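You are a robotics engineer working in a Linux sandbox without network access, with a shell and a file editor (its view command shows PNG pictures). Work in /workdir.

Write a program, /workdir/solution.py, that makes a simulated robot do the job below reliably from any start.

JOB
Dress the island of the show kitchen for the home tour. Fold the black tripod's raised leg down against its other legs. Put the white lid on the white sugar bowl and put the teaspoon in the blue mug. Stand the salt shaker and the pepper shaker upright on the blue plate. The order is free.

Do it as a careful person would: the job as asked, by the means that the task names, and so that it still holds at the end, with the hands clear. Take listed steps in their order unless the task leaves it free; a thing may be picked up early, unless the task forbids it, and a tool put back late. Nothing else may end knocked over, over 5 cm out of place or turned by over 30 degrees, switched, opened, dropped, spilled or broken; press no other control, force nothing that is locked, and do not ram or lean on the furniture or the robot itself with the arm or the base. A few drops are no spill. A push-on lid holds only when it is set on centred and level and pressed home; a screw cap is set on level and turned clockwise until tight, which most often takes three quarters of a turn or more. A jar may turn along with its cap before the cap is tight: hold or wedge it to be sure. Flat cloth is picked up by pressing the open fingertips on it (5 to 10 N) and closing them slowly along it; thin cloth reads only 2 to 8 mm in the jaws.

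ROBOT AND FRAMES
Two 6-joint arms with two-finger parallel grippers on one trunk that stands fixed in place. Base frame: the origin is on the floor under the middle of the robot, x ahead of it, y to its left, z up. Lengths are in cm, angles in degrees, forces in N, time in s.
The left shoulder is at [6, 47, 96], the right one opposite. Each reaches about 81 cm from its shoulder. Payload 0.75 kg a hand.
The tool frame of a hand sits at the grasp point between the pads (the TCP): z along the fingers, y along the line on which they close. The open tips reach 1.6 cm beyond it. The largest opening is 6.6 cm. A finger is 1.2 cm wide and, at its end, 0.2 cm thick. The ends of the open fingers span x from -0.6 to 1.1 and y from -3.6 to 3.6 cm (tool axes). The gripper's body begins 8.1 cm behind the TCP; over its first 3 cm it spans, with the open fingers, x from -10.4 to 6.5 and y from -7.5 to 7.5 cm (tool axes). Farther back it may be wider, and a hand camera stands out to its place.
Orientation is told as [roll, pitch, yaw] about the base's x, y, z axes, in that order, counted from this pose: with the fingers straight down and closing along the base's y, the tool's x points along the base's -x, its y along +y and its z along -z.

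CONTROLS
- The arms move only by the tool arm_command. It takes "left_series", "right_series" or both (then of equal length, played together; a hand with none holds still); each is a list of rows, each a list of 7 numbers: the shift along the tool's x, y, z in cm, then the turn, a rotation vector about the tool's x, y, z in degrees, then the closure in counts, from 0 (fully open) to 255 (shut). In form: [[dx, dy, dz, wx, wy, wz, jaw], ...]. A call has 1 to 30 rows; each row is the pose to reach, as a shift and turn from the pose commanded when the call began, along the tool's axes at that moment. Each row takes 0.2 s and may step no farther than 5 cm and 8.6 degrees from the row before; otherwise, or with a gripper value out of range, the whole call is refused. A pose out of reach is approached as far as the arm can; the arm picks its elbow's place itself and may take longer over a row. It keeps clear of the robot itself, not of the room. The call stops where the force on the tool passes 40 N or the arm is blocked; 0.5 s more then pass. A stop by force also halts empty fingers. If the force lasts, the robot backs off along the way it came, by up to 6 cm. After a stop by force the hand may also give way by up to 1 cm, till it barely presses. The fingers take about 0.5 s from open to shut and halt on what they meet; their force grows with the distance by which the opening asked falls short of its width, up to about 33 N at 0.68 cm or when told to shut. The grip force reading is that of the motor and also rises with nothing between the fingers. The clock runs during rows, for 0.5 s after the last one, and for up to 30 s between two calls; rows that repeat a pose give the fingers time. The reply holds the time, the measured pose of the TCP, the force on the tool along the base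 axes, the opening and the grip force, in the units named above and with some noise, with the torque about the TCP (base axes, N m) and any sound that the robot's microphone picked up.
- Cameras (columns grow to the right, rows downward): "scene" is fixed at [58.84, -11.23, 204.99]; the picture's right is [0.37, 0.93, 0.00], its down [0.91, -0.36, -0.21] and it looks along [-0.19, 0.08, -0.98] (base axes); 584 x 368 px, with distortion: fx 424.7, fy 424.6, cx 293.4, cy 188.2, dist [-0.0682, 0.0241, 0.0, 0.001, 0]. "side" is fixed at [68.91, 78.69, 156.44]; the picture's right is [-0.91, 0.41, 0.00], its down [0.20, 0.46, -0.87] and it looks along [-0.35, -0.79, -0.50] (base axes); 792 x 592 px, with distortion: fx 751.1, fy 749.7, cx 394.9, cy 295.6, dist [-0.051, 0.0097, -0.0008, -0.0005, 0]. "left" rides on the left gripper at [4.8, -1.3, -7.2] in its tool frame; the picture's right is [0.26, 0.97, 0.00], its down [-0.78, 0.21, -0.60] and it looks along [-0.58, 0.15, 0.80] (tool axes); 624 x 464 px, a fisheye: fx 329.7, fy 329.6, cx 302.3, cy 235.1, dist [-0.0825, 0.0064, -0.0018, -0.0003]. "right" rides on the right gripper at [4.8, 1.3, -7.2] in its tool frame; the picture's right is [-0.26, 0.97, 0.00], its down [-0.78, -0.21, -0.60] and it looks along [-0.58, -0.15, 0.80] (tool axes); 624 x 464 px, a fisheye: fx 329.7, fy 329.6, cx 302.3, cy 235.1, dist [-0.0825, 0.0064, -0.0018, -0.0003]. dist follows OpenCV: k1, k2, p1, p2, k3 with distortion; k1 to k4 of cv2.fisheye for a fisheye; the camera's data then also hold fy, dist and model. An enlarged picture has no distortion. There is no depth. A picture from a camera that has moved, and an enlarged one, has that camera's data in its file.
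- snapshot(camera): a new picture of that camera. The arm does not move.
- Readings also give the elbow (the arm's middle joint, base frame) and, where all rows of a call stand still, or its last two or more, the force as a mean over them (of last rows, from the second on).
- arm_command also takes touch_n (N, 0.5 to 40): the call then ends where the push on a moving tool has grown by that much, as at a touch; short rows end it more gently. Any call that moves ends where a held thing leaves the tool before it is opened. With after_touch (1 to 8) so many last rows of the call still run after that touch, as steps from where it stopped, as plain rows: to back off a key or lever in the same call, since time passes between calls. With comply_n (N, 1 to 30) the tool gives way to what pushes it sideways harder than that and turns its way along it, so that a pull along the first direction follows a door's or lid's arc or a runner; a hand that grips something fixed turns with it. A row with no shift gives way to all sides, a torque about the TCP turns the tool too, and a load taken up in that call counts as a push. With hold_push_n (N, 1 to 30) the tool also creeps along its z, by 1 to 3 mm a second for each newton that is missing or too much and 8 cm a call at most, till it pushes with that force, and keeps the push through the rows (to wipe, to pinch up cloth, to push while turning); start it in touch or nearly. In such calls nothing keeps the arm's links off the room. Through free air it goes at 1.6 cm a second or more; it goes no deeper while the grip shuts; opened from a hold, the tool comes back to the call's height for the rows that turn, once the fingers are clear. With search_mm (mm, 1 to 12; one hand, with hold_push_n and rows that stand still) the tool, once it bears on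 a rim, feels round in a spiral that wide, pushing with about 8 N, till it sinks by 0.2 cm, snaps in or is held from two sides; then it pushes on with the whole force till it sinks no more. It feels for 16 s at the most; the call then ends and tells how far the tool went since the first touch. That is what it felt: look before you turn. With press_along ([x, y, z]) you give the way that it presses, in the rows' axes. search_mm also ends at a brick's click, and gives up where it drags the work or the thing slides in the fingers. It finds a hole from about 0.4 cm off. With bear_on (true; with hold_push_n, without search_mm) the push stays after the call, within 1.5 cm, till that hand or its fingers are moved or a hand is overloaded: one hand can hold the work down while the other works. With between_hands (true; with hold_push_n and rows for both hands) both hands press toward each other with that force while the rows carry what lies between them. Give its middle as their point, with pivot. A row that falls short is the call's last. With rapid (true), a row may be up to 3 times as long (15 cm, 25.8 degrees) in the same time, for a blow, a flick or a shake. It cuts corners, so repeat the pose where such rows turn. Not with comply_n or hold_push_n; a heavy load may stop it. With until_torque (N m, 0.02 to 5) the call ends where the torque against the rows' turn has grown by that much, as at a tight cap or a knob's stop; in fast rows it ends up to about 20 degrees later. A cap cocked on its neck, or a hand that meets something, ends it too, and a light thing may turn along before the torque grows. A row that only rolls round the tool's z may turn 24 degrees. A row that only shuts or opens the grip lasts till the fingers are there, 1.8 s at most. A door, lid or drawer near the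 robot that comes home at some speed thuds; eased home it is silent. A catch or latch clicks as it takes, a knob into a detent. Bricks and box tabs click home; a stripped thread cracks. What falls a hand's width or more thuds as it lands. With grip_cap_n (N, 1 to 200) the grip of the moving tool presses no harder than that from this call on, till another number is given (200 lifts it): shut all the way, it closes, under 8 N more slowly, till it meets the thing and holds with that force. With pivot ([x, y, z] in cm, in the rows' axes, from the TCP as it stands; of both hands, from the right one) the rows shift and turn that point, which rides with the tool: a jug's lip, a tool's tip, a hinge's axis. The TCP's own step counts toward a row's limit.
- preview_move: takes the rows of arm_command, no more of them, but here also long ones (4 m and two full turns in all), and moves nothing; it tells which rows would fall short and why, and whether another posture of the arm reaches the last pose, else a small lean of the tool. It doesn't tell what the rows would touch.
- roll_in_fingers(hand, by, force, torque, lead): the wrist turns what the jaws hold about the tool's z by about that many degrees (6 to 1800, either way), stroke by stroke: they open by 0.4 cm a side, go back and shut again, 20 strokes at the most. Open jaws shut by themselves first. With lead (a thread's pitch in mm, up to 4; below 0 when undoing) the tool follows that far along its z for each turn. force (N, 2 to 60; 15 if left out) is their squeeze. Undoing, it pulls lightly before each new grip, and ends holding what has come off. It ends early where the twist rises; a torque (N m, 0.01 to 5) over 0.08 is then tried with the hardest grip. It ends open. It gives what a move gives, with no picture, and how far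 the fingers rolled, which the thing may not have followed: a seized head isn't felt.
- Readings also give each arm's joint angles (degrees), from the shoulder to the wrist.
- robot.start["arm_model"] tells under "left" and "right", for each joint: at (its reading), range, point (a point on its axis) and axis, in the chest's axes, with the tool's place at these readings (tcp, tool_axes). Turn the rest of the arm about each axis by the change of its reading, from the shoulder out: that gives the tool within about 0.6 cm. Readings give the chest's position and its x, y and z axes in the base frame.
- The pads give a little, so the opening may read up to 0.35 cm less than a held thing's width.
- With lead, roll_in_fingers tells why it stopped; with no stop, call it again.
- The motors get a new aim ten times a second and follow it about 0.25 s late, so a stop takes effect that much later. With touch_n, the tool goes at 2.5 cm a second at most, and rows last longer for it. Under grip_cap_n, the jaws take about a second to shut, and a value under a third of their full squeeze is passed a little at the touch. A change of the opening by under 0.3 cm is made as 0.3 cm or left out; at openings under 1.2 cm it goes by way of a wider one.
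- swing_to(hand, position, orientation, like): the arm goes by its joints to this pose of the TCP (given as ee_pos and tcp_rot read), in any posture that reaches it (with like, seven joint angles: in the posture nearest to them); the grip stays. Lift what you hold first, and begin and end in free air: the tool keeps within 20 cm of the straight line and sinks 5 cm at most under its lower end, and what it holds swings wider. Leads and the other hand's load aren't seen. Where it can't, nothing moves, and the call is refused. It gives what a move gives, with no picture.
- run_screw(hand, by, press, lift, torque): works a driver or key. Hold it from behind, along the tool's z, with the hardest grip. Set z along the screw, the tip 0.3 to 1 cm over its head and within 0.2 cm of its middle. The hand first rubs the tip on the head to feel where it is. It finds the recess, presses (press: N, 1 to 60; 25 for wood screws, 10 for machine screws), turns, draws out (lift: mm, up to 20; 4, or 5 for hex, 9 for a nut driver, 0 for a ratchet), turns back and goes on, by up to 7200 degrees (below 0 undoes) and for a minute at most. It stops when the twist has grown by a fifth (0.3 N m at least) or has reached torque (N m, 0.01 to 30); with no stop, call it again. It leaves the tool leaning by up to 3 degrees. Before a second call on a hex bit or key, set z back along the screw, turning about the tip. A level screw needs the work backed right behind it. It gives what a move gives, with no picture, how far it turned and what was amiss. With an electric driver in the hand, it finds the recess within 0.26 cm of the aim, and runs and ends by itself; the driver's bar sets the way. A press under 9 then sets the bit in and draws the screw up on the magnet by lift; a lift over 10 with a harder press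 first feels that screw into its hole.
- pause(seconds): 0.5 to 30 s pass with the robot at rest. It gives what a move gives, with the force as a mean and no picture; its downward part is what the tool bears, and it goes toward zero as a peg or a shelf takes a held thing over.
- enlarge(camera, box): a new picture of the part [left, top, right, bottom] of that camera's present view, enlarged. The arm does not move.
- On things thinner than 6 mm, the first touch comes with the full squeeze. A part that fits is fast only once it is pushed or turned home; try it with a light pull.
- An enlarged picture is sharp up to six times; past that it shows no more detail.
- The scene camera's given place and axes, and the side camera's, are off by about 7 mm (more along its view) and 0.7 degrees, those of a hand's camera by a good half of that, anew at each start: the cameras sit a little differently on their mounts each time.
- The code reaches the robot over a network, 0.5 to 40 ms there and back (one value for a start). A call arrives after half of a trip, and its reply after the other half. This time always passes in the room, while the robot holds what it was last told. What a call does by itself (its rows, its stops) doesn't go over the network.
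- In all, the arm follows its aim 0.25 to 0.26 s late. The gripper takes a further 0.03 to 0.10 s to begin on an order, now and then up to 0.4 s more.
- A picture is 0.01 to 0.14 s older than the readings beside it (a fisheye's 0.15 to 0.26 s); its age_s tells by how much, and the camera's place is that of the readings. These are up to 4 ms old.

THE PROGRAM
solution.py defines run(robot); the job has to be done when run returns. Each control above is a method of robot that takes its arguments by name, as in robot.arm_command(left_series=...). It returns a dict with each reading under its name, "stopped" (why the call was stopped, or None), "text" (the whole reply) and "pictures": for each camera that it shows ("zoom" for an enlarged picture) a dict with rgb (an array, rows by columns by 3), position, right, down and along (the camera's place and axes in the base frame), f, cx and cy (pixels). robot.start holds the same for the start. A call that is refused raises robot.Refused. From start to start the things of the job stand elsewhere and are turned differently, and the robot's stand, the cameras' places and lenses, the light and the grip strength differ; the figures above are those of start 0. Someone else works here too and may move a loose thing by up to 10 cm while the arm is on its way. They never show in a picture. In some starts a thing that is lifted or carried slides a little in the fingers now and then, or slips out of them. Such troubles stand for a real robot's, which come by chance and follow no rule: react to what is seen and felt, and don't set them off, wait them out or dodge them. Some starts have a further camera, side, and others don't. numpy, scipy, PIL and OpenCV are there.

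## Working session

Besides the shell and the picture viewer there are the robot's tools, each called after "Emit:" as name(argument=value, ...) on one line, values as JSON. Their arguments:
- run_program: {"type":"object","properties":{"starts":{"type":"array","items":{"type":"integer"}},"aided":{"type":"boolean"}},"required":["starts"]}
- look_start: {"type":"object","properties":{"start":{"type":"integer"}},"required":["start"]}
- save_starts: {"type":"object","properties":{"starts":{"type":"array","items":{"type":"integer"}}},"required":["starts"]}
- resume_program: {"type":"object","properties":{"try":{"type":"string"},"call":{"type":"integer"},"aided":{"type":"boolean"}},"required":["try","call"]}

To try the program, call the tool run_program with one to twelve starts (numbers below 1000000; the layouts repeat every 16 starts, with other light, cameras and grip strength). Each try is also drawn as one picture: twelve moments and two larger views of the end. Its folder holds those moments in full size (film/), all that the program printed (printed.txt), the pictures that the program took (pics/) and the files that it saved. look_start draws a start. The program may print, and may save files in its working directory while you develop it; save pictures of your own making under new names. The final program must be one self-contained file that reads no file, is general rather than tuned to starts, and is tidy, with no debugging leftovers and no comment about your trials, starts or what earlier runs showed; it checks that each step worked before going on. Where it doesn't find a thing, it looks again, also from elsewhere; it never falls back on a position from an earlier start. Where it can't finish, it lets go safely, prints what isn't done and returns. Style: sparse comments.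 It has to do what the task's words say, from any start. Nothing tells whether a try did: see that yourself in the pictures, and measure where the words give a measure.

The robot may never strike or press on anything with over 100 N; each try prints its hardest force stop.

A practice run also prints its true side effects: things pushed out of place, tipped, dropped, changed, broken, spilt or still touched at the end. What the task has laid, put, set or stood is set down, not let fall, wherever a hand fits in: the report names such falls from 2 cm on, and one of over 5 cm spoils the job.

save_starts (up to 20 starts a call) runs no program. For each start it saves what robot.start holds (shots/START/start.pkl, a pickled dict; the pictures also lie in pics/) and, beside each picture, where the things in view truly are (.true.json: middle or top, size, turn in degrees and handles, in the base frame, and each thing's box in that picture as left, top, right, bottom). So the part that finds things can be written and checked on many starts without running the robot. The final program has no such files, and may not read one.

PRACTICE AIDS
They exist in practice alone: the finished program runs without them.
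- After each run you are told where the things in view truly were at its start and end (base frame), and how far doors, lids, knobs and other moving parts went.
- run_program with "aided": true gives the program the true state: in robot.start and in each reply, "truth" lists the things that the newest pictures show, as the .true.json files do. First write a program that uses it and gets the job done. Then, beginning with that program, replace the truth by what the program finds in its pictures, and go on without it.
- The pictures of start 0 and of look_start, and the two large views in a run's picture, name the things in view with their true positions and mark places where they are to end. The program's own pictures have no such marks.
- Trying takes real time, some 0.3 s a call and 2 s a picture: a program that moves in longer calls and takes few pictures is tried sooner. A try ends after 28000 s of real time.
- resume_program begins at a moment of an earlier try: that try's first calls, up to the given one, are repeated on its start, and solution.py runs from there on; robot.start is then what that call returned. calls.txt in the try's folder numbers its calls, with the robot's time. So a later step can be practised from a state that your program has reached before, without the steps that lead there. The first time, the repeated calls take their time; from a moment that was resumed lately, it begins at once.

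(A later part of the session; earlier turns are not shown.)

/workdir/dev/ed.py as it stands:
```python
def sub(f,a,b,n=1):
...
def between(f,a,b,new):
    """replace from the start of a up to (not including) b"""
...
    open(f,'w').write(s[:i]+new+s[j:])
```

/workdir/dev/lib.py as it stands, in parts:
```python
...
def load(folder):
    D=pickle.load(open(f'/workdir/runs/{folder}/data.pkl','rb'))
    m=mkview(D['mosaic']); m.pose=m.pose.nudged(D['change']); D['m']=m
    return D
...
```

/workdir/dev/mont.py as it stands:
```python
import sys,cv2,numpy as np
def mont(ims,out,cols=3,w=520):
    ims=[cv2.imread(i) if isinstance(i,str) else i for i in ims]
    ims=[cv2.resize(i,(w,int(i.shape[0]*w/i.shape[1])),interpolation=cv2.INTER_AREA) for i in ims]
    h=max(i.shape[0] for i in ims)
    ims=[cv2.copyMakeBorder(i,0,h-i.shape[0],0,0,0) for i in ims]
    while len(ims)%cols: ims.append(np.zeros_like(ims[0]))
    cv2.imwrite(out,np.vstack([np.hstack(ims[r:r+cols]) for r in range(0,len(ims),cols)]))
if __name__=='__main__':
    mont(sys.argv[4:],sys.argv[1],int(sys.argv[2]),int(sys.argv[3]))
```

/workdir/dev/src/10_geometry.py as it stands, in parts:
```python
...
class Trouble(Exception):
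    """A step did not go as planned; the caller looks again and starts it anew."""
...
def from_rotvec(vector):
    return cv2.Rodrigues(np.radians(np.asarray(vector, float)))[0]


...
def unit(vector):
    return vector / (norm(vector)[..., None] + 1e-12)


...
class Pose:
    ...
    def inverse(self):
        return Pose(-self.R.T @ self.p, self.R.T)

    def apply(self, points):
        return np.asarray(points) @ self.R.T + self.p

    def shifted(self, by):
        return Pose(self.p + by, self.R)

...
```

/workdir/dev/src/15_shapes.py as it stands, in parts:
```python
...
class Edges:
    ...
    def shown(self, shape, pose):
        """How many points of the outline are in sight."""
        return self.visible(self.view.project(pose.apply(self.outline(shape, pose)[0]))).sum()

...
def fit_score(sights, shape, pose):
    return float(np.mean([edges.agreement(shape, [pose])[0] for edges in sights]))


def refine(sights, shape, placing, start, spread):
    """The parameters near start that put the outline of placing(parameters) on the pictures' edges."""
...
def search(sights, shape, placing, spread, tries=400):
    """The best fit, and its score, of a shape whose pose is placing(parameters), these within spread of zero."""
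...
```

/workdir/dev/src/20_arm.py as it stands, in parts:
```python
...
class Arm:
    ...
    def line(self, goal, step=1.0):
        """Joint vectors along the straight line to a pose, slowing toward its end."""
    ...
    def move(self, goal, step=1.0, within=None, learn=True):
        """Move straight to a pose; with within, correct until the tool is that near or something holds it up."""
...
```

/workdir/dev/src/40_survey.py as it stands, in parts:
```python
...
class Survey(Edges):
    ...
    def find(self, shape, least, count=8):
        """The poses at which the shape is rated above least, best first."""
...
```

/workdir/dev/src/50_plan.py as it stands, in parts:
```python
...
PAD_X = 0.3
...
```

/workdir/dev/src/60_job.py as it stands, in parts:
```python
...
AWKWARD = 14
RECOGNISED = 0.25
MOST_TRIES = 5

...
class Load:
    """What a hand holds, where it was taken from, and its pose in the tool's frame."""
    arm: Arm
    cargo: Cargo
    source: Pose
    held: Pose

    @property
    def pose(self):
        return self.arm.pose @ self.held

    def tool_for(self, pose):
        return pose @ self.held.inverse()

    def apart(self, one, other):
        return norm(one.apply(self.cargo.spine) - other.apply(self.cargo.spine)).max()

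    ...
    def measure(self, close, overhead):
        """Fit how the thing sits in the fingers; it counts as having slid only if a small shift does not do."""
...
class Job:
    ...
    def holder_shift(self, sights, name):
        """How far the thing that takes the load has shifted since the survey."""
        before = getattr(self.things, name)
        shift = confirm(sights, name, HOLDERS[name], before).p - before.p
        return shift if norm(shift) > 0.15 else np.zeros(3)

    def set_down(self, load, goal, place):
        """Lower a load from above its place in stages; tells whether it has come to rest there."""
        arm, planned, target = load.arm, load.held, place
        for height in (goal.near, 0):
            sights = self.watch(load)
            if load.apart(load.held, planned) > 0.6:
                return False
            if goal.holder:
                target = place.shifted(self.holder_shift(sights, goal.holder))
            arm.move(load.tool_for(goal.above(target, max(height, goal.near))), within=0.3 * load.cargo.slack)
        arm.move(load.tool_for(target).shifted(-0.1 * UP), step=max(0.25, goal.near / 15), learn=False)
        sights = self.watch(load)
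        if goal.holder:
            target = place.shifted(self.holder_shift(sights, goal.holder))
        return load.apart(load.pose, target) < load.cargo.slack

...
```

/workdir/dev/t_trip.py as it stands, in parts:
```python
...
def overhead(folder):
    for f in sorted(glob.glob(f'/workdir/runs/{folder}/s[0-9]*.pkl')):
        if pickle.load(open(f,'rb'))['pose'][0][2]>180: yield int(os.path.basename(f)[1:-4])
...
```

```bash
cd /workdir; echo == 67; grep -v "jaw\|SURVEY" runs/024_start67/log.txt | cut -c1-175 | awk '/PLAN shaker/{f=1} f' | grep -v "confirm shaker" | head -60
```

```text
== 67
1487/ 481 PLAN shaker plate ('left', np.float64(1.6), 54)
1511/ 522    follow l 29 at [43.44 32.67 98.81] err [-0.06 -0.19 -0.05] q [ -43   15  100   49   86 -120] F [ 1 -2  6] gap 6.55
1522/ 525    follow l 6 at [45.02 35.48 96.6 ] err [-0.07 -0.01 -0.14] q [ -39   16  103   52   81 -121] F [ 0 -2  7] gap 6.55
1530/ 528    follow l 6 at [45.68 36.58 95.86] err [-0.07  0.04 -0.06] q [ -37   17  104   53   78 -121] F [ 2 -3  5] gap 6.55
1537/ 534    follow l 5 at [45.57 36.69 97.25] err [-0.15  0.02 -0.33] q [ -37   16  103   52   80 -118] F [  1   0 -10] gap 3.75
1547/ 534   held shaker #61,62 [0.38 0.18] -> [0.65 0.22] moved [-0.12  0.08  0.04] turn 0.0 at [45.45 36.67 93.01] axis [0.01 0.   1.  ] gap 3.75
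1548/ 534 DELIVER [65.47 29.86 92.1 ] 1.8 19
1552/ 538    follow l 3 at [48.17 35.73 97.63] err [-0.07 -0.04 -0.03] q [ -36   18   99   54   78 -114] F [-13   7   0] gap 3.75
1553/ 540    follow l 3 at [50.28 35.19 99.49] err [ 0.04  0.11 -0.06] q [ -35   18   94   54   77 -109] F [-11   7  -1] gap 3.22
1560/ 540   held shaker #63,64 [0.04 0.22] -> [ 0.31 -0.  ] moved [ 0.2   0.3  -0.21] turn 0.0 at [50.37 35.48 95.06] axis [0.01 0.   1.  ] gap 3.22
1561/ 540 DELIVER [65.47 29.86 92.1 ] 1.3 13
1564/ 544    follow l 3 at [ 52.86  34.25 100.61] err [-0.15  0.08 -0.16] q [ -34   20   89   55   75 -103] F [-16   9  -2] gap 3.22
1565/ 545    follow l 3 at [ 57.11  32.72 100.79] err [0.02 0.07 0.02] q [-32  25  81  55  70 -96] F [-17   8  -2] gap 3.22
1567/ 547    follow l 3 at [ 61.25  31.21 100.74] err [ 0.08  0.07 -0.01] q [-30  30  73  54  65 -88] F [-19  10  -2] gap 3.22
1569/ 548    follow l 2 at [ 63.86  30.12 100.8 ] err [-0.03 -0.    0.04] q [-29  33  67  53  62 -83] F [-21  10  -2] gap 3.22
1570/ 550    follow l 2 at [ 65.15  29.71 100.27] err [-0.1   0.09 -0.28] q [-29  36  63  52  61 -80] F [-3  1  4] gap 3.22
1584/ 550   held shaker #65,66 [ 0.28 -0.17] -> [0.44 0.1 ] moved [ 1.1   0.8  -2.77] turn 15.3 at [66.44 30.79 93.19] axis [-0.22 -0.14  0.97] gap 3.22
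1584/ 550   SET_DOWN False apart 1.73
1585/ 550 DELIVER [64.41 30.92 92.1 ] 0.7 8
1589/ 554    follow l 3 at [ 65.03  29.88 101.93] err [ 0.02 -0.22  0.13] q [-27  33  62  43  60 -69] F [ 3 -4 -7] gap 3.22
1590/ 556    follow l 3 at [ 64.79  30.64 103.52] err [-0.   -0.01 -0.03] q [-23  32  58  29  62 -52] F [  1   0 -10] gap 3.22
1591/ 557    follow l 2 at [ 64.72  30.94 103.86] err [-0.01  0.11  0.35] q [-22  31  57  25  62 -47] F [17 -7  2] gap 3.22
1612/ 557   held shaker #67,68 [0.41 0.  ] -> [ 0.74 -0.01] moved [-1.2  -0.3  -0.28] turn 19.0 at [63.25 30.74 96.2 ] axis [0.31 0.08 0.95] gap 3.22
1612/ 557   SET_DOWN False apart 4.27
1613/ 557 DELIVER [65.47 29.86 92.1 ] 0.8 7
1616/ 562    follow l 3 at [ 64.61  30.25 104.25] err [-0.01 -0.1  -0.12] q [-24  28  65  34  54 -56] F [ 24 -12   2] gap 3.22
1617/ 564    follow l 2 at [ 64.54  29.72 104.13] err [ 0.01 -0.04 -0.13] q [-26  26  73  47  47 -68] F [ 23 -11   0] gap 3.22
1618/ 565    follow l 2 at [ 64.52  29.3  103.81] err [ 0.03 -0.17 -0.05] q [-27  26  76  54  45 -75] F [ 2 -2  6] gap 3.22
1638/ 565   held shaker #69,70 [0.57 0.  ] -> [0.74 0.  ] moved [ 0.13  0.02 -0.02] turn 0.0 at [65.64 29.72 96.05] axis [-0. -0.  1.] gap 3.22
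1641/ 565   confirm FAILED plate #71,72 [ 0.09 -0.05]
1846/ 565 DELIVER [45.56 36.42 91.7 ] 0.2 17
1868/ 603    follow l 3 at [ 61.81  30.13 104.03] err [ 0.14 -0.1   0.02] q [-28  21  83  57  46 -81] F [20 -8 -1] gap 3.22
1870/ 605    follow l 3 at [ 57.32  31.68 103.92] err [-0.07  0.08 -0.08] q [-30  14  94  60  49 -88] F [18 -8 -1] gap 3.22
1871/ 606    follow l 3 at [ 53.31  33.08 103.99] err [ 0.19  0.09 -0.02] q [-32   8 102  62  53 -94] F [16 -8 -3] gap 3.22
1873/ 608    follow l 3 at [ 48.77  34.32 103.84] err [-0.08 -0.04 -0.12] q [ -35    1  111   64   57 -100] F [13 -7 -2] gap 3.22
1874/ 609    follow l 3 at [ 45.87  35.42 103.56] err [-0.13  0.14  0.06] q [ -37   -3  117   64   60 -103] F [14 -8 -3] gap 3.22
1875/ 611    follow l 2 at [ 44.52  35.72 103.45] err [-0.06 -0.02 -0.03] q [ -39   -4  118   64   62 -105] F [13 -7 -3] gap 3.22
2032/ 611 DELIVER [74.11 18.95 92.1 ] 7.2 25
2054/ 645    follow l 3 at [ 47.15  34.22 103.54] err [ 0.04 -0.02  0.05] q [ -37   -1  115   65   56 -100] F [-11   5  -1] gap 3.22
2056/ 646    follow l 3 at [ 50.98  31.95 103.52] err [-0.02 -0.07 -0.03] q [-34   3 110  65  47 -94] F [-12   6  -2] gap 3.22
2057/ 648    follow l 3 at [ 54.78  29.77 103.66] err [-0.11 -0.03  0.05] q [-31   7 104  62  38 -85] F [-14   6  -2] gap 3.22
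2058/ 649    follow l 3 at [ 58.84  27.63 103.61] err [ 0.07  0.05 -0.06] q [-28  13  96  57  29 -74] F [-7  2  1] gap 3.22
2060/ 651    follow l 3 at [ 61.32  26.14 104.04] err [-0.04  0.03  0.06] q [-26  17  89  45  26 -58] F [-16   5  -2] gap 3.22
2061/ 652    follow l 3 at [ 65.21  23.96 103.89] err [-0.04  0.08 -0.11] q [-23  24  79  24  22 -33] F [-17   7  -2] gap 3.22
2062/ 654    follow l 3 at [ 69.07  21.73 104.03] err [-0.07  0.06  0.03] q [-21  33  63   0  27  -4] F [-23   7  -6] gap 3.22
2069/ 662    follow l 2 at [ 71.71  20.34 103.67] err [-0.02  0.15 -0.33] q [-20  41  50 -12  33   9] F [-21   8  -5] gap 3.22
2077/ 672    follow l 2 at [ 72.89  19.44 104.34] err [-0.14 -0.01  0.46] q [-19  46  40 -15  37  13] F [15 -4  5] gap 3.22
2094/ 672   held shaker #75,76 [0.24 0.23] -> [0.65 0.13] moved [-0.12  0.04 -0.3 ] turn 0.0 at [73.88 18.96 96.25] axis [-0.  0.  1.] gap 3.22
2096/ 672   confirm plate #77,78 [0.97 0.81] shift [-0.01  0.01] 0.0
2099/ 677    follow l 5 at [ 73.06  19.39 101.47] err [-0.08 -0.03  0.19] q [-19  46  44 -17  33  16] F [ 0 -1  5] gap 3.22
2113/ 677   held shaker #79,80 [0.66 0.25] -> [0.72 0.23] moved [-0.04 -0.   -0.03] turn 0.0 at [73.98 18.91 93.37] axis [-0.  0.  1.] gap 3.22
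2115/ 677   confirm plate #81,82 [0.96 0.8 ] shift [-0.02  0.06] 0.0
2118/ 682    follow l 1 at [ 73.23  19.64 100.92] err [ 0.05  0.22 -0.38] q [-19  47  44 -16  33  15] F [-23   5  -3] gap 3.22
2119/ 684    follow l 2 at [ 73.05  19.18 101.37] err [-0.13 -0.24  0.07] q [-19  47  44 -17  33  16] F [22 -7 -2] gap 3.22
2121/ 685    follow l 1 at [ 73.17  19.37 100.58] err [-0.02 -0.06 -0.73] q [-19  47  44 -16  34  15] F [-30   9  -5] gap 3.22
2123/ 689    follow l 3 at [ 73.39  19.56 101.16] err [ 0.21  0.14 -0.14] q [-19  47  43 -17  34  15] F [-2  0 -2] gap 3.22
2128/ 694    follow l 6 at [ 73.34  19.51 100.21] err [0.15 0.09 0.11] q [-19  47  46 -17  30  16] F [ 2  0 -2] gap 3.22
2140/ 694   held shaker #83,84 [0.66 0.19] -> [0.73 0.36] moved [ 0.13 -0.11 -0.04] turn 0.0 at [74.47 18.93 92.07] axis [-0.01  0.    1.  ] gap 3.22
2142/ 694   confirm plate #85,86 [0.95 0.81] shift [0.02 0.01] 0.0
2142/ 694   SET_DOWN True apart 0.37
```

```bash
cd /workdir; echo == 69; grep -v "jaw\|SURVEY" runs/024_start69/log.txt | cut -c1-175 | awk '/PLAN teaspoon/{f=1} /PLAN shaker/{f=0} f' | head -60
```

```text
== 69
1409/ 428 PLAN teaspoon mug ('right', np.float64(1.9), 35)
1429/ 470    follow r 26 at [ 34.26 -36.26  97.15] err [ 0.02 -0.02  0.14] q [ 35   7 106 -21  93 -43] F [4 1 6] gap 3.24
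1440/ 470   LIE True [0.71 0.55]
1442/ 470   confirm teaspoon #33,34 [0.77 0.64] shift [-0.02  0.04] 0.1
1444/ 475    follow r 6 at [ 33.89 -38.17  94.01] err [-0.05  0.08 -0.06] q [ 33   7 112 -22  86 -42] F [4 3 5] gap 3.24
1451/ 475   confirm teaspoon #35 [0.84] shift [ 0.   -0.05] 0.5
1453/ 479    follow r 6 at [ 33.76 -39.02  92.9 ] err [-0.04  0.07 -0.01] q [ 32   7 115 -23  84 -42] F [2 3 7] gap 3.21
1458/ 479   confirm teaspoon #36 [0.8] shift [-0.11  0.01] 0.4
1462/ 484    follow r 5 at [ 33.53 -39.22  94.57] err [-0.19 -0.15 -0.12] q [ 32   5 114 -22  87 -43] F [  0  -1 -10] gap 0.69
1475/ 484   held teaspoon #37,38 [0.63 0.1 ] -> [0.67 0.08] moved [-0.    0.15 -0.01] turn 0.0 at [ 32.93 -43.41  93.18] axis [ 0.12  0.99 -0.03] gap 0.69
1477/ 484 DELIVER [ 46.32 -45.36  99.29] 2.1 42
1481/ 488    follow r 3 at [ 34.23 -39.19  95.33] err [-0.02 -0.    0.  ] q [ 31   4 113 -22  86 -41] F [-1  1 -8] gap 0.69
1483/ 490    follow r 3 at [ 35.37 -39.22  96.07] err [-0.   -0.06  0.  ] q [ 28   2 111 -19  84 -38] F [ 0  1 -8] gap 0.69
1484/ 491    follow r 3 at [ 36.58 -39.04  96.92] err [0.02 0.16 0.03] q [ 26   1 110 -17  81 -34] F [ 0  1 -8] gap 0.69
1486/ 493    follow r 3 at [ 37.8  -39.33  99.27] err [ 0.03 -0.02 -0.06] q [ 24  -2 107 -15  81 -32] F [-1  0 -9] gap 0.69
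1488/ 495    follow r 3 at [ 38.97 -39.64 103.04] err [-0.04 -0.13 -0.01] q [ 21  -4 102 -13  83 -30] F [ -1   0 -10] gap 0.69
1489/ 496    follow r 3 at [ 40.11 -39.8  107.16] err [-0.13  0.02 -0.01] q [ 19  -6  96 -11  86 -27] F [-1  0 -9] gap 0.72
1491/ 498    follow r 3 at [ 41.37 -40.18 109.66] err [-0.08  0.05  0.05] q [ 17  -7  92  -9  85 -24] F [ 0  1 -8] gap 0.72
1493/ 499    follow r 3 at [ 42.68 -40.77 111.25] err [ 0.07 -0.01 -0.04] q [ 14  -7  90  -7  82 -20] F [ 0  2 -7] gap 0.72
1495/ 501    follow r 3 at [ 43.86 -41.37 113.22] err [0.17 0.03 0.1 ] q [ 12  -8  88  -6  80 -16] F [ 5  1 -4] gap 0.72
1497/ 502    follow r 3 at [ 44.67 -42.17 114.66] err [-0.01 -0.02  0.07] q [  9 -10  88  -4  76 -12] F [12  3  8] gap 0.72
1498/ 504    follow r 3 at [ 45.5  -43.11 115.52] err [-0.04 -0.08 -0.01] q [  7 -11  89  -2  71  -8] F [14  2  9] gap 0.72
1500/ 505    follow r 3 at [ 46.34 -44.02 116.22] err [ 0.07 -0.01  0.02] q [  5 -13  91   0  66  -3] F [15  3  9] gap 0.72
1502/ 507    follow r 3 at [ 46.83 -45.02 116.73] err [0.02 0.05 0.02] q [  3 -15  94   1  59   1] F [14  0 10] gap 0.72
1503/ 509    follow r 3 at [ 46.96 -45.39 114.69] err [-0.01  0.04  0.04] q [  2 -16 100   1  53   2] F [14  2  8] gap 0.72
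1512/ 509   held teaspoon #39,40 [0.09 0.01] -> [0.09 0.01] moved [0. 0. 0.] turn 0.0 at [ 47.47 -45.33 110.28] axis [0.23 0.   0.97] gap 0.72
1514/ 509   confirm FAILED mug #41,42 [0.   0.09]
1696/ 509 DELIVER [ 47.69 -45.02  99.29] 2.1 3
1719/ 549    follow r 3 at [ 48.35 -45.   114.47] err [ 0.01  0.09 -0.18] q [  3 -13  98   1  53   3] F [-12  -2 -10] gap 0.72
1737/ 549   held teaspoon #44,45 [ 0.03 -0.17] -> [ 0.03 -0.17] moved [0. 0. 0.] turn 0.0 at [ 48.84 -44.92 110.05] axis [ 0.23 -0.    0.97] gap 0.72
1740/ 549   confirm mug #46,47 [0.   0.82] shift [-0.   0.1] 0.0
1744/ 554    follow r 3 at [ 48.16 -45.15 113.12] err [-0.02 -0.05 -0.04] q [  2 -14 101   1  50   3] F [15  2  8] gap 0.72
1763/ 554   held teaspoon #48,49 [-0.01 -0.12] -> [-0.01 -0.12] moved [0. 0. 0.] turn 0.0 at [ 48.65 -45.07 108.7 ] axis [0.23 0.   0.97] gap 0.72
1767/ 554   confirm mug #50,51 [0.   0.83] shift [-0.02  0.07] 0.0
1770/ 559    follow r 1 at [ 48.11 -45.09 113.07] err [-0.08  0.   -0.09] q [  2 -14 101   1  50   3] F [ 8 -1  1] gap 0.72
1774/ 563    follow r 17 at [ 47.4  -45.11 104.02] err [ 0.21 -0.02  0.41] q [  2 -13 119   0  32   4] F [4 0 9] gap 0.72
1796/ 563   held teaspoon #52,53 [-0.11 -0.2 ] -> [-0.11 -0.2 ] moved [ 0. -0.  0.] turn 0.0 at [ 47.94 -45.02  99.62] axis [ 0.22 -0.    0.97] gap 0.72
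1798/ 563   confirm mug #54,55 [0.56 0.79] shift [-0.3  0.1] 0.0
1798/ 563   SET_DOWN True apart 0.43
1806/ 573    follow r 8 at [ 43.94 -45.29 107.49] err [ 0.02 -0.08 -0.03] q [  3 -21 119  -1  40   5] F [ 2  0 -8] gap 2.4
1812/ 578    follow r 21 at [ 23.   -63.97 117.91] err [-0.    0.03 -0.09] q [-46 -18  85   3 113  -1] F [ -6   7 -13] gap 2.4
```

```bash
cd /workdir; R=runs/024_start69; ls $R/film | tail -4; python - <<'E'
import sys; sys.path.insert(0,'/workdir/dev')
from mont import *
import glob
R='/workdir/runs/024_start69/'
s=cv2.imread(sorted(glob.glob(R+'s*.jpg'))[-1]); s2=cv2.imread(R+'s043.jpg')
mont([R+'v%03d.jpg'%k for k in (37,39,40,44,48,52,53)]+[s[150:450,150:550]],'/workdir/dev/m.png',4,480)
E
```

```text
08_428s.png
09_578s.png
10_689s.png
11_792s.png
```

View /workdir/dev/m.png

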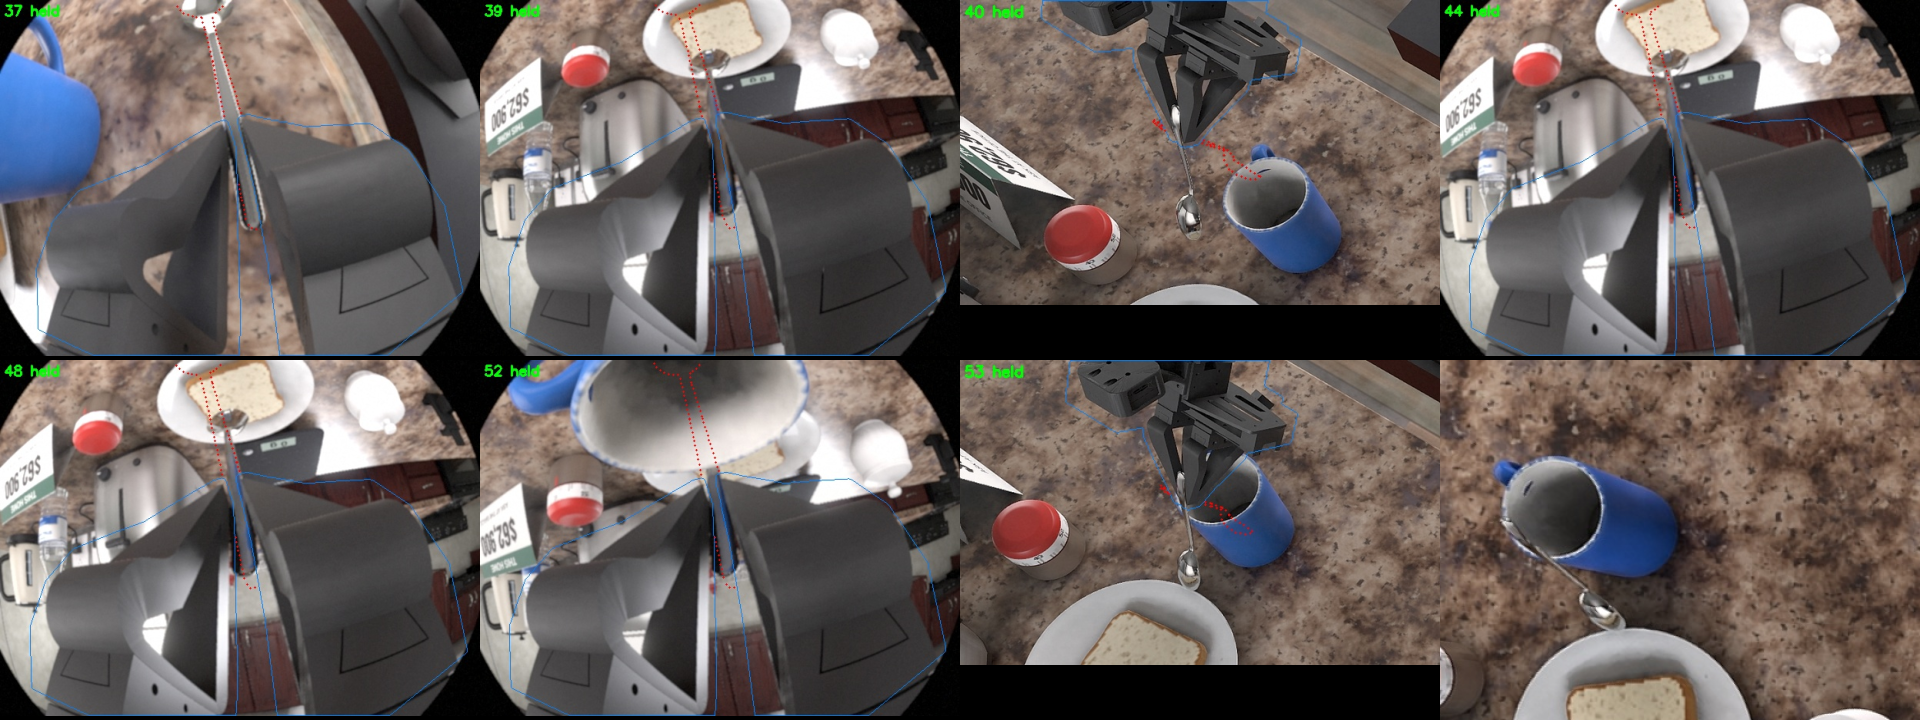

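```bash
cd /workdir; for s in 69 73 77; do echo == $s; grep -v "jaw\|SURVEY" runs/024_start$s/log.txt | cut -c1-150 | grep -B3 -A1 TROUBLE; done; python - <<'E'
import glob,re,collections
import numpy as np
st=collections.defaultdict(list)
for f in sorted(glob.glob('runs/018_*/log.txt')+glob.glob('runs/020_*/log.txt')+glob.glob('runs/024_*/log.txt')):
    k=0
    for l in open(f):
        if 'PLAN' in l: k=-1
        if 'DELIVER' in l: k=0
        m=re.search(r'held (\w+) #([\d,]+) \[(.*?)\] -> \[(.*?)\]',l)
        if m:
            k+=1; sc=[float(x) for x in m[4].split()]
            st[m[1],k].append((sc[0],sc[1],f.split('/')[1],m[2]))
for k in sorted(st):
    v=sorted(st[k],key=lambda a:max(a[0],0)+0*a[1]); print(k,len(v),'median',np.median([a[0] for a in v]),v[:6])
E
```

```text
== 69
 818/ 300    follow r 5 at [ 39.89 -24.91  96.97] err [ 0.01  0.13 -0.02] q [ 52   7 110 -47  67 105] F [  0  -1 -11] gap 1.83
 832/ 300   held lid #11,12 [0.87 0.86] -> [0.9  0.97] moved [0.07 0.01 0.01] turn 0.0 at [ 40.13 -25.03  93.28] axis [ 0.   -0.01  1.  ] gap 1.83
 833/ 300 DELIVER [ 64.69 -24.93  97.3 ] 0.9 23
 836/ 305 TROUBLE in command the right arm stopped: stopped in row 5 (right hand): the held thing left the tool; the commanded pose is now the measure
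 838/ 308    follow r 8 at [ 39.61 -23.18 101.48] err [-0.    0.05  0.25] q [ 54   5 104 -45  73  99] F [ 2 -1 -8] gap 0.0
== 73
1210/ 433    follow r 3 at [ 37.02 -34.59  96.94] err [-0.    0.02  0.02] q [ 21 -18 131   5  39 -37] F [-9 -5 -4] gap 0.7
1211/ 434    follow r 3 at [ 38.16 -34.04  97.79] err [ 0.06  0.11 -0.02] q [ 23 -15 125   0  44 -42] F [-10  -6  -4] gap 0.7
1213/ 436    follow r 3 at [ 39.24 -33.77  99.49] err [-0.06  0.01  0.03] q [ 25 -12 119  -7  50 -46] F [-10  -5  -5] gap 0.7
1214/ 438 TROUBLE in command the right arm stopped: stopped in row 5 (right hand): the held thing left the tool; the commanded pose is now the measure
1215/ 440    follow r 8 at [ 38.58 -33.22 107.34] err [0.01 0.04 0.05] q [ 30 -14 106 -11  68 -53] F [ 2  0 -8] gap 0.0
== 77
1261/ 434   held teaspoon #30,31 [0.1  0.14] -> [0.66 0.43] moved [ 0.02 -0.19  0.11] turn 0.0 at [ 34.63 -33.07  93.19] axis [-0.89 -0.47 -0.02] gap 
1263/ 434 DELIVER [ 45.   -46.35  99.7 ] 2.1 40
1266/ 439    follow r 3 at [ 31.94 -34.99  95.67] err [-0.03  0.02 -0.2 ] q [ 26 -29 143  -3  35  -8] F [-9 -7 -6] gap 0.7
1268/ 441 TROUBLE in command the right arm stopped: stopped in row 5 (right hand): the held thing left the tool; the commanded pose is now the measure
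1270/ 443    follow r 8 at [ 30.67 -35.99 101.11] err [0.06 0.19 0.03] q [ 28 -34 135  -8  52 -14] F [  3   1 -10] gap 0.0
('lid', 0) 37 median 0.81 [(0.63, 0.95, '024_start75', '11,12'), (0.65, 0.98, '018_start50', '9,10'), (0.66, 0.86, '018_start49', '9,10'), (0.66, 0.98, '020_start58', '11,12'), (0.68, 0.97, '018_start44', '9,10'), (0.68, 0.98, '024_start74', '11,12')]
('lid', 1) 44 median 0.76 [(0.54, 0.87, '024_start67', '25,26'), (0.55, 0.99, '018_start49', '11,12'), (0.64, 0.89, '024_start67', '13,14'), (0.65, 0.89, '020_start59', '25,26'), (0.67, 0.92, '018_start43', '23,24'), (0.67, 0.92, '020_start54', '16,17')]
('lid', 2) 44 median 0.775 [(0.56, 0.98, '018_start49', '15,16'), (0.59, 0.9, '018_start43', '27,28'), (0.6, 0.85, '024_start67', '29,30'), (0.63, 0.86, '024_start71', '20,21'), (0.66, 0.84, '020_start63', '17,18'), (0.67, 0.85, '020_start54', '20,21')]
('lid', 3) 44 median 0.7 [(0.4, 0.75, '020_start54', '24,25'), (0.49, 0.69, '020_start58', '21,22'), (0.5, 0.79, '024_start69', '28,29'), (0.51, 0.97, '018_start49', '19,20'), (0.55, 0.64, '018_start52', '19,20'), (0.56, 0.61, '020_start56', '24,25')]
('shaker', 0) 74 median 0.71 [(0.51, 0.76, '024_start67', '92,93'), (0.58, 0.65, '018_start44', '47,48'), (0.6, 0.74, '020_start55', '56,57'), (0.6, 0.7, '020_start57', '68,69'), (0.6, 0.73, '024_start72', '62,63'), (0.61, 0.65, '024_start76', '49,50')]
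('shaker', 1) 82 median 0.73 [(0.31, -0.0, '024_start67', '63,64'), (0.44, 0.1, '024_start67', '65,66'), (0.45, 0.52, '020_start64', '74,75'), (0.51, 0.38, '020_start64', '72,73'), (0.56, 0.71, '024_start67', '94,95'), (0.57, 0.75, '024_start74', '75,76')]
('shaker', 2) 73 median 0.74 [(0.43, 0.55, '020_start64', '76,77'), (0.58, 0.73, '024_start67', '98,99'), (0.63, 0.82, '018_start49', '56,57'), (0.63, 0.85, '024_start76', '55,56'), (0.65, 0.76, '018_start46', '53,54'), (0.65, 0.78, '024_start66', '55,56')]
('shaker', 3) 73 median 0.74 [(0.42, 0.51, '020_start64', '78,79'), (0.54, 0.77, '024_start67', '102,103'), (0.63, 0.76, '018_start49', '60,61'), (0.63, 0.74, '024_start73', '85,86'), (0.64, 0.79, '018_start52', '106,107'), (0.64, 0.69, '020_start57', '78,79')]
('teaspoon', 0) 43 median 0.74 [(0.32, 0.59, '024_start74', '33,34'), (0.36, 0.6, '018_start49', '31,32'), (0.43, 0.14, '018_start47', '35,36'), (0.47, -0.01, '024_start71', '33,34'), (0.55, 0.53, '024_start73', '30,31'), (0.63, 0.6, '018_start43', '43,44')]
('teaspoon', 1) 47 median 0.71 [(0.03, -0.17, '024_start69', '44,45'), (0.09, 0.01, '024_start69', '39,40'), (0.37, 0.45, '020_start62', '38,39'), (0.42, -0.29, '020_start62', '32,33'), (0.42, 0.12, '024_start71', '35,36'), (0.45, 0.34, '018_start47', '37,38')]
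('teaspoon', 2) 42 median 0.705 [(-0.01, -0.12, '024_start69', '48,49'), (0.42, 0.38, '018_start47', '41,42'), (0.42, 0.01, '024_start71', '39,40'), (0.5, 0.05, '018_start49', '37,38'), (0.51, 0.42, '020_start62', '42,43'), (0.52, 0.65, '018_start43', '49,50')]
('teaspoon', 3) 39 median 0.73 [(-0.11, -0.2, '024_start69', '52,53'), (-0.02, 0.06, '024_start71', '43,44'), (0.03, 0.36, '020_start58', '55,56'), (0.1, 0.0, '018_start42', '51,52'), (0.16, 0.03, '018_start51', '50,51'), (0.41, 0.2, '024_start67', '52,53')]
```

```bash
cd /workdir/dev; cat t_meas.py
```

```text
from lib import *
import time
class A: pass
C={'LID':LID_CARGO,'SPOON':SPOON_CARGO,'SHAKER':SHAKER_CARGO}
only=sys.argv[2:] 
for folder in sorted(glob.glob('/workdir/runs/01[34]_*'))[int(sys.argv[1])::2]:
    name=folder.split('/')[-1]; r=Replay(name); cal=pickle.load(open(folder+'/cal.pkl','rb'))
    arms=[Arm(r,s) for s in ('left','right')]
    recs=[(int(f[-7:-4]),pickle.load(open(f,'rb'))) for f in sorted(glob.glob(folder+'/v*.pkl'))]
    side=[l.split()[3 if l.split()[1].isdigit() else 2] for l in []]
    def tool_of(d):
        v=mkview(d['view']); k=int(abs(v.centre[0]-r.start['pictures']['right']['cx'])<abs(v.centre[0]-r.start['pictures']['left']['cx']))
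        cands=[v.pose@a.mount.nudged(c[9:15]).inverse() for a,c in zip(arms,cal)]
        return cands
    line=[];load=None
    for i,(n,d) in enumerate(recs):
        if not d['view']['fisheye'] or d['shape'] not in C or (only and d['shape'] not in only): continue
        if d['tag']!='held':
            last=d; load=None; continue
        if load is None:
            P=Pose(*last['pose']); spine=P.apply(C[last['shape']].spine[0] if last['shape']!='SPOON' else [-3.2,0,.4])+UP*(3.1 if last['shape']=='LID' else 4*(last['shape']=='SHAKER'))
            k=int(np.argmin([abs(t.inverse().apply(spine)[1]) for t in tool_of(last)]))
            load=Load(A(),C[d['shape']],None,tool_of(last)[k].inverse()@P); line.append('\n  '+d['shape'])
        load.arm.pose=tool_of(d)[k]; e1,_,_=edges_of(name,n); e2,_,_=edges_of(name,n+1); b=load.pose
        load.measure(e1,e2); w=load.pose; sh=load.cargo.shape
        ax=lambda P:P.R@np.diff(load.cargo.spine,axis=0)[0]
        line.append('#%d %.2f/%.2f d%.2f'%(n,fit_score([e1],sh,w),fit_score([e2],sh,w),load.apart(b,w))+(' T%.0f'%angle_between(ax(b),ax(w)) if angle_between(ax(b),ax(w))>.5 else '')+';')
    print(name,*line,flush=True)
```

```bash
cd /workdir/dev; python - <<'E'
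from ed import *
between('60_job.py','    def measure(self, close, overhead):','\n\nclass Job:','''    def measure(self, close, overhead):
        """Fit how the thing sits in the fingers; it counts as having slid only if a small shift does not do."""
        tool, shape = self.arm.pose, self.cargo.shape
        sights = [close, overhead] if overhead.shown(shape, self.pose) > 80 else [close]
        shift, settled = search(sights, shape, self.pose.shifted, [0.25] * 3, tries=600)
        if settled > RECOGNISED:
            self.held = tool.inverse() @ self.pose.shifted(shift)
        sights = [close] if shape.round else sights
        for fits in self.near_fits, self.far_fits:
            score = fit_score(sights, shape, self.pose)
            if fits == self.near_fits or score < CLEARLY_SEEN:
                best = max(fits(sights), key=lambda pose: fit_score(sights, shape, pose))
                if fit_score(sights, shape, best) > max(score, RECOGNISED) + self.cargo.doubt:
                    self.held = tool.inverse() @ best
        self.seen = fit_score([close], shape, self.pose) > RECOGNISED

    def near_fits(self, sights):
        return [self.slid(sights, search, 0.2), self.slid(sights, wide_search, 1)]

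    def far_fits(self, sights):
        return [self.slid(sights, wide_search, 1, centre) for centre in ((-1, 0, 0), (0, 0, -1.8), (0, 0, 1.8))]

    def slid(self, sights, find, size, centre=(0, 0, 0)):
        """The best pose after sliding along and across the spine and pivoting; sizes are shares of cargo.slides."""
        tool, shape, slides = self.arm.pose, self.cargo.shape, np.array(self.cargo.slides)
        foot, head = self.held.apply(self.cargo.spine)
        along, closing = unit((head - foot) * [1, 0, 1]), np.array([0.0, 1, 0])
        axes = np.array([along, np.cross(closing, along), closing])
        pivot = foot + along * (([PAD_X, 0, 0.8] - foot) @ along)

        def placing(x):
            x = np.r_[x[:3] + centre * slides, x[3:], np.zeros(6 - len(x))]
            turned = tool @ Pose(pivot, from_rotvec(x[[5, 4, 2]] @ axes))
            return turned @ self.held.shifted(x[[0, 1, 3]] @ axes - pivot)

        x = find(sights, shape, placing, size * slides)[0]
        return placing(refine(sights, shape, placing, np.r_[x, 0, 0, 0], [*2 * slides, 0.4, 6, 6]))
''')
E
sed -n '/^class Load/,/^class Job/p' src/60_job.py | tail -12; cat ed.py
```

```text
        pivot = foot + along * (([PAD_X, 0, 0.8] - foot) @ along)

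        def placing(x):
            x = np.r_[x[:3] + centre * slides, x[3:], np.zeros(6 - len(x))]
            turned = tool @ Pose(pivot, from_rotvec(x[[5, 4, 2]] @ axes))
            return turned @ self.held.shifted(x[[0, 1, 3]] @ axes - pivot)

        x = find(sights, shape, placing, size * slides)[0]
        return placing(refine(sights, shape, placing, np.r_[x, 0, 0, 0], [*2 * slides, 0.4, 6, 6]))


class Job:
def sub(f,a,b,n=1):
    f='/workdir/dev/src/'+f.removesuffix('.py')+'.py'; s=open(f).read(); assert s.count(a)==n,(f,a,s.count(a)); open(f,'w').write(s.replace(a,b))
def between(f,a,b,new):
    """replace from the start of a up to (not including) b"""
    f='/workdir/dev/src/'+f.removesuffix('.py')+'.py'; s=open(f).read(); assert s.count(a)==1,(f,a,s.count(a)); i=s.index(a); j=s.index(b,i+len(a)) if b else len(s)
    open(f,'w').write(s[:i]+new+s[j:])
```

```bash
cd /workdir/dev; python - <<'E'
from ed import *
between('60_job.py','        sights = [close] if shape.round else sights\n','    def slid(self','''        sights = [close] if shape.round else sights
        score = functools.partial(fit_score, sights, shape)
        poses = [self.slid(sights, search, 0.2), self.slid(sights, wide_search, 1)]
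        if max(map(score, [self.pose, *poses])) < CLEARLY_SEEN:
            poses += [self.slid(sights, wide_search, 1, centre) for centre in ((-1, 0, 0), (0, 0, -1.8), (0, 0, 1.8))]
        best = max(poses, key=score)
        if score(best) > max(score(self.pose), RECOGNISED) + self.cargo.doubt:
            self.held = tool.inverse() @ best
        self.seen = fit_score([close], shape, self.pose) > RECOGNISED

''')
sub('60_job.py','RECOGNISED = 0.25\n','RECOGNISED, CLEARLY_SEEN = 0.25, 0.55\n')
sub('60_job.py','''    """What a hand holds, where it was taken from, and its pose in the tool's frame."""
    arm: Arm
    cargo: Cargo
    source: Pose
    held: Pose
''','''    """What a hand holds, where it was taken from, its pose in the tool's frame, and whether it was last seen so."""
    arm: Arm
    cargo: Cargo
    source: Pose
    held: Pose
    seen: bool = True
''')
sub('60_job.py','''            if goal.holder:
                target = place.shifted(self.holder_shift(sights, goal.holder))
            arm.move(load.tool_for(goal.above''','''            if goal.holder:
                if not load.seen:
                    raise Trouble(f"the {load.cargo.name} is not to be seen in the fingers")
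                target = place.shifted(self.holder_shift(sights, goal.holder))
            arm.move(load.tool_for(goal.above''')
s=open('t_meas.py').read()
s=s.replace("sorted(glob.glob('/workdir/runs/01[34]_*'))[int(sys.argv[1])::2]","sorted(glob.glob('/workdir/runs/'+sys.argv[2]))[int(sys.argv[1])::2]").replace("only=sys.argv[2:]","only=sys.argv[3:]")
s=s.replace("line.append('#%d %.2f/%.2f d%.2f'","(load.apart(b,w)>0.45 or not load.seen or fit_score([e1],sh,w)<0.5) and line.append('#%d %.2f/%.2f d%.2f'")
s=s.replace("line.append('\\n  '+d['shape'])","line.append('|'+d['shape'][:3])")
open('t_meas.py','w').write(s)
E
time (python t_meas.py 0 '024_start6[79]' & python t_meas.py 1 '024_start6[79]'; wait)
```

```text
024_start69 |LID |LID #28 0.49/0.79 d0.10; |SPO #39 0.64/0.55 d8.04 T44; #52 0.18/0.63 d0.24; |SHA |SHA
024_start67 |LID |SPO #52 0.44/0.09 d0.22; |SHA #63 0.74/0.35 d3.73 T3; |SHA #92 0.50/0.75 d0.27; #94 0.64/0.72 d0.51 T2;
real	0m49.793s
user	1m28.649s
sys	0m0.952s
```

```bash
cd /workdir/dev; (for p in '024_*' '020_*'; do python t_meas.py 0 "$p"; done > /tmp/m0 2>&1 & for p in '024_*' '020_*'; do python t_meas.py 1 "$p"; done > /tmp/m1 2>&1; wait); cat /tmp/m0 /tmp/m1 | sort
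```

```text
020_start54 |LID #24 0.47/0.69 d0.04; |SPO |SHA |SHA
020_start55 |LID #11 0.78/0.97 d1.08 T1; |SPO |SPO |SHA |SHA
020_start56 |LID |SPO |SPO |SHA |SHA
020_start57 |LID |SPO |SHA |SHA
020_start58 |LID #21 0.45/0.70 d0.08; |SPO |SPO #45 0.39/0.48 d0.31; #47 0.47/0.49 d0.15; #51 0.48/0.37 d0.27; #55 0.47/-0.08 d12.86 T67; |SHA #66 0.72/0.61 d2.62 T1; |SHA
020_start59 |LID |SPO #64 0.44/0.23 d0.07; |SHA |SHA
020_start60 |LID |SPO |SHA |SHA
020_start61 |LID |SHA |SHA
020_start62 |LID |SPO #32 0.68/0.43 d2.02 T12; |SHA |SHA #76 0.29/0.63 d0.26; #78 0.22/0.64 d0.21; #82 0.29/0.70 d0.18; #86 0.26/0.67 d0.05;
020_start63 |LID |SPO |SHA |SHA
020_start64 |LID |SPO |SHA #51 0.77/0.70 d0.58 T1; |SHA #72 0.52/0.41 d1.53 T2; #74 0.46/0.51 d0.04; #76 0.44/0.54 d0.06; #78 0.44/0.48 d0.10; |SHA #85 0.75/0.65 d1.97 T1;
020_start65 |LID |SPO |SHA |SHA
024_start66 |LID |SPO |SHA |SHA
024_start67 |LID |SPO #52 0.44/0.09 d0.22; |SHA #63 0.74/0.35 d3.73 T3; |SHA #92 0.50/0.75 d0.27; #94 0.64/0.72 d0.51 T2;
024_start68 |LID |SPO |SHA |SHA
024_start69 |LID |LID #28 0.49/0.79 d0.10; |SPO #39 0.64/0.55 d8.04 T44; #52 0.18/0.63 d0.24; |SHA |SHA
024_start70 |LID |SPO |SHA |SHA
024_start71 |LID |SPO #43 0.01/0.11 d0.00; |SHA |SHA
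024_start72 |LID #13 0.81/0.81 d0.48; |SPO |SPO |SHA #68 0.53/0.13 d0.55 T1; |SHA
024_start73 |LID |SPO |SPO |SHA |SHA
024_start74 |LID |SPO #33 0.36/0.50 d0.30; #35 0.70/-0.02 d1.58 T4; |SHA |SHA
024_start75 |LID |SPO |SHA |SHA
024_start76 |LID |SPO |SHA |SHA
024_start77 |LID |SPO |SPO |SHA |SHA
```

```bash
cd /workdir; grep "held" runs/020_start62/log.txt | tail -5 | cut -c1-170; grep "held" runs/020_start58/log.txt | grep "#5[15]" | cut -c1-170; grep "held" runs/024_start74/log.txt | grep "#3[35]" | cut -c1-170; python dev/mont.py dev/m.png 4 480 runs/020_start62/v074.jpg runs/020_start62/v076.jpg runs/020_start62/v078.jpg runs/020_start58/v055.jpg  runs/020_start58/v056.jpg runs/024_start71/v043.jpg runs/018_start42/v051.jpg runs/018_start51/v050.jpg
```

```text
1954/ 620   held shaker #74,75 [0.57 0.74] -> [0.75 0.81] moved [-0.07  0.04 -0.02] turn 0.0 at [33.69 40.52 93.01] axis [0.01 0.   1.  ] gap 3.74
1983/ 629   held shaker #76,77 [0.16 0.24] -> [0.69 0.76] moved [-0.2   0.23 -1.81] turn 3.3 at [56.45 33.1  94.  ] axis [0.04 0.05 1.  ] gap 3.43
2011/ 634   held shaker #78,79 [0.72 0.57] -> [0.72 0.86] moved [-0.01  0.08  0.04] turn 0.0 at [56.67 32.88 96.26] axis [ 0. -0.  1.] gap 3.43
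2042/ 640   held shaker #82,83 [0.72 0.82] -> [0.73 0.87] moved [-0.   -0.02 -0.04] turn 0.0 at [56.94 32.65 93.31] axis [-0.01 -0.    1.  ] gap 3.43
2068/ 648   held shaker #86,87 [0.73 0.85] -> [0.77 0.84] moved [ 0.02 -0.02  0.01] turn 0.0 at [56.95 32.82 92.15] axis [-0. -0.  1.] gap 3.43
1596/ 516   held teaspoon #51,52 [0.56 0.61] -> [0.63 0.59] moved [-0.02 -0.04 -0.03] turn 0.0 at [ 51.98 -29.06 109.73] axis [-0.13  0.12  0.98] gap 0.66
1615/ 525   held teaspoon #55,56 [0.03 0.36] -> [0.03 0.36] moved [0. 0. 0.] turn 0.0 at [ 52.89 -29.66 100.21] axis [-0.13  0.13  0.98] gap 0.64
1298/ 460   held teaspoon #33,34 [0.17 0.5 ] -> [0.32 0.59] moved [ 0.26 -0.22  0.1 ] turn 0.0 at [ 43.88 -37.63  93.31] axis [ 0.66 -0.75 -0.03] gap 0.66
1338/ 484   held teaspoon #35,36 [0.22 0.01] -> [ 0.7  -0.01] moved [ 0.84 -0.83 -0.7 ] turn 4.3 at [ 52.83 -29.82 109.6 ] axis [-0.16  0.18  0.97] gap 0.66
```

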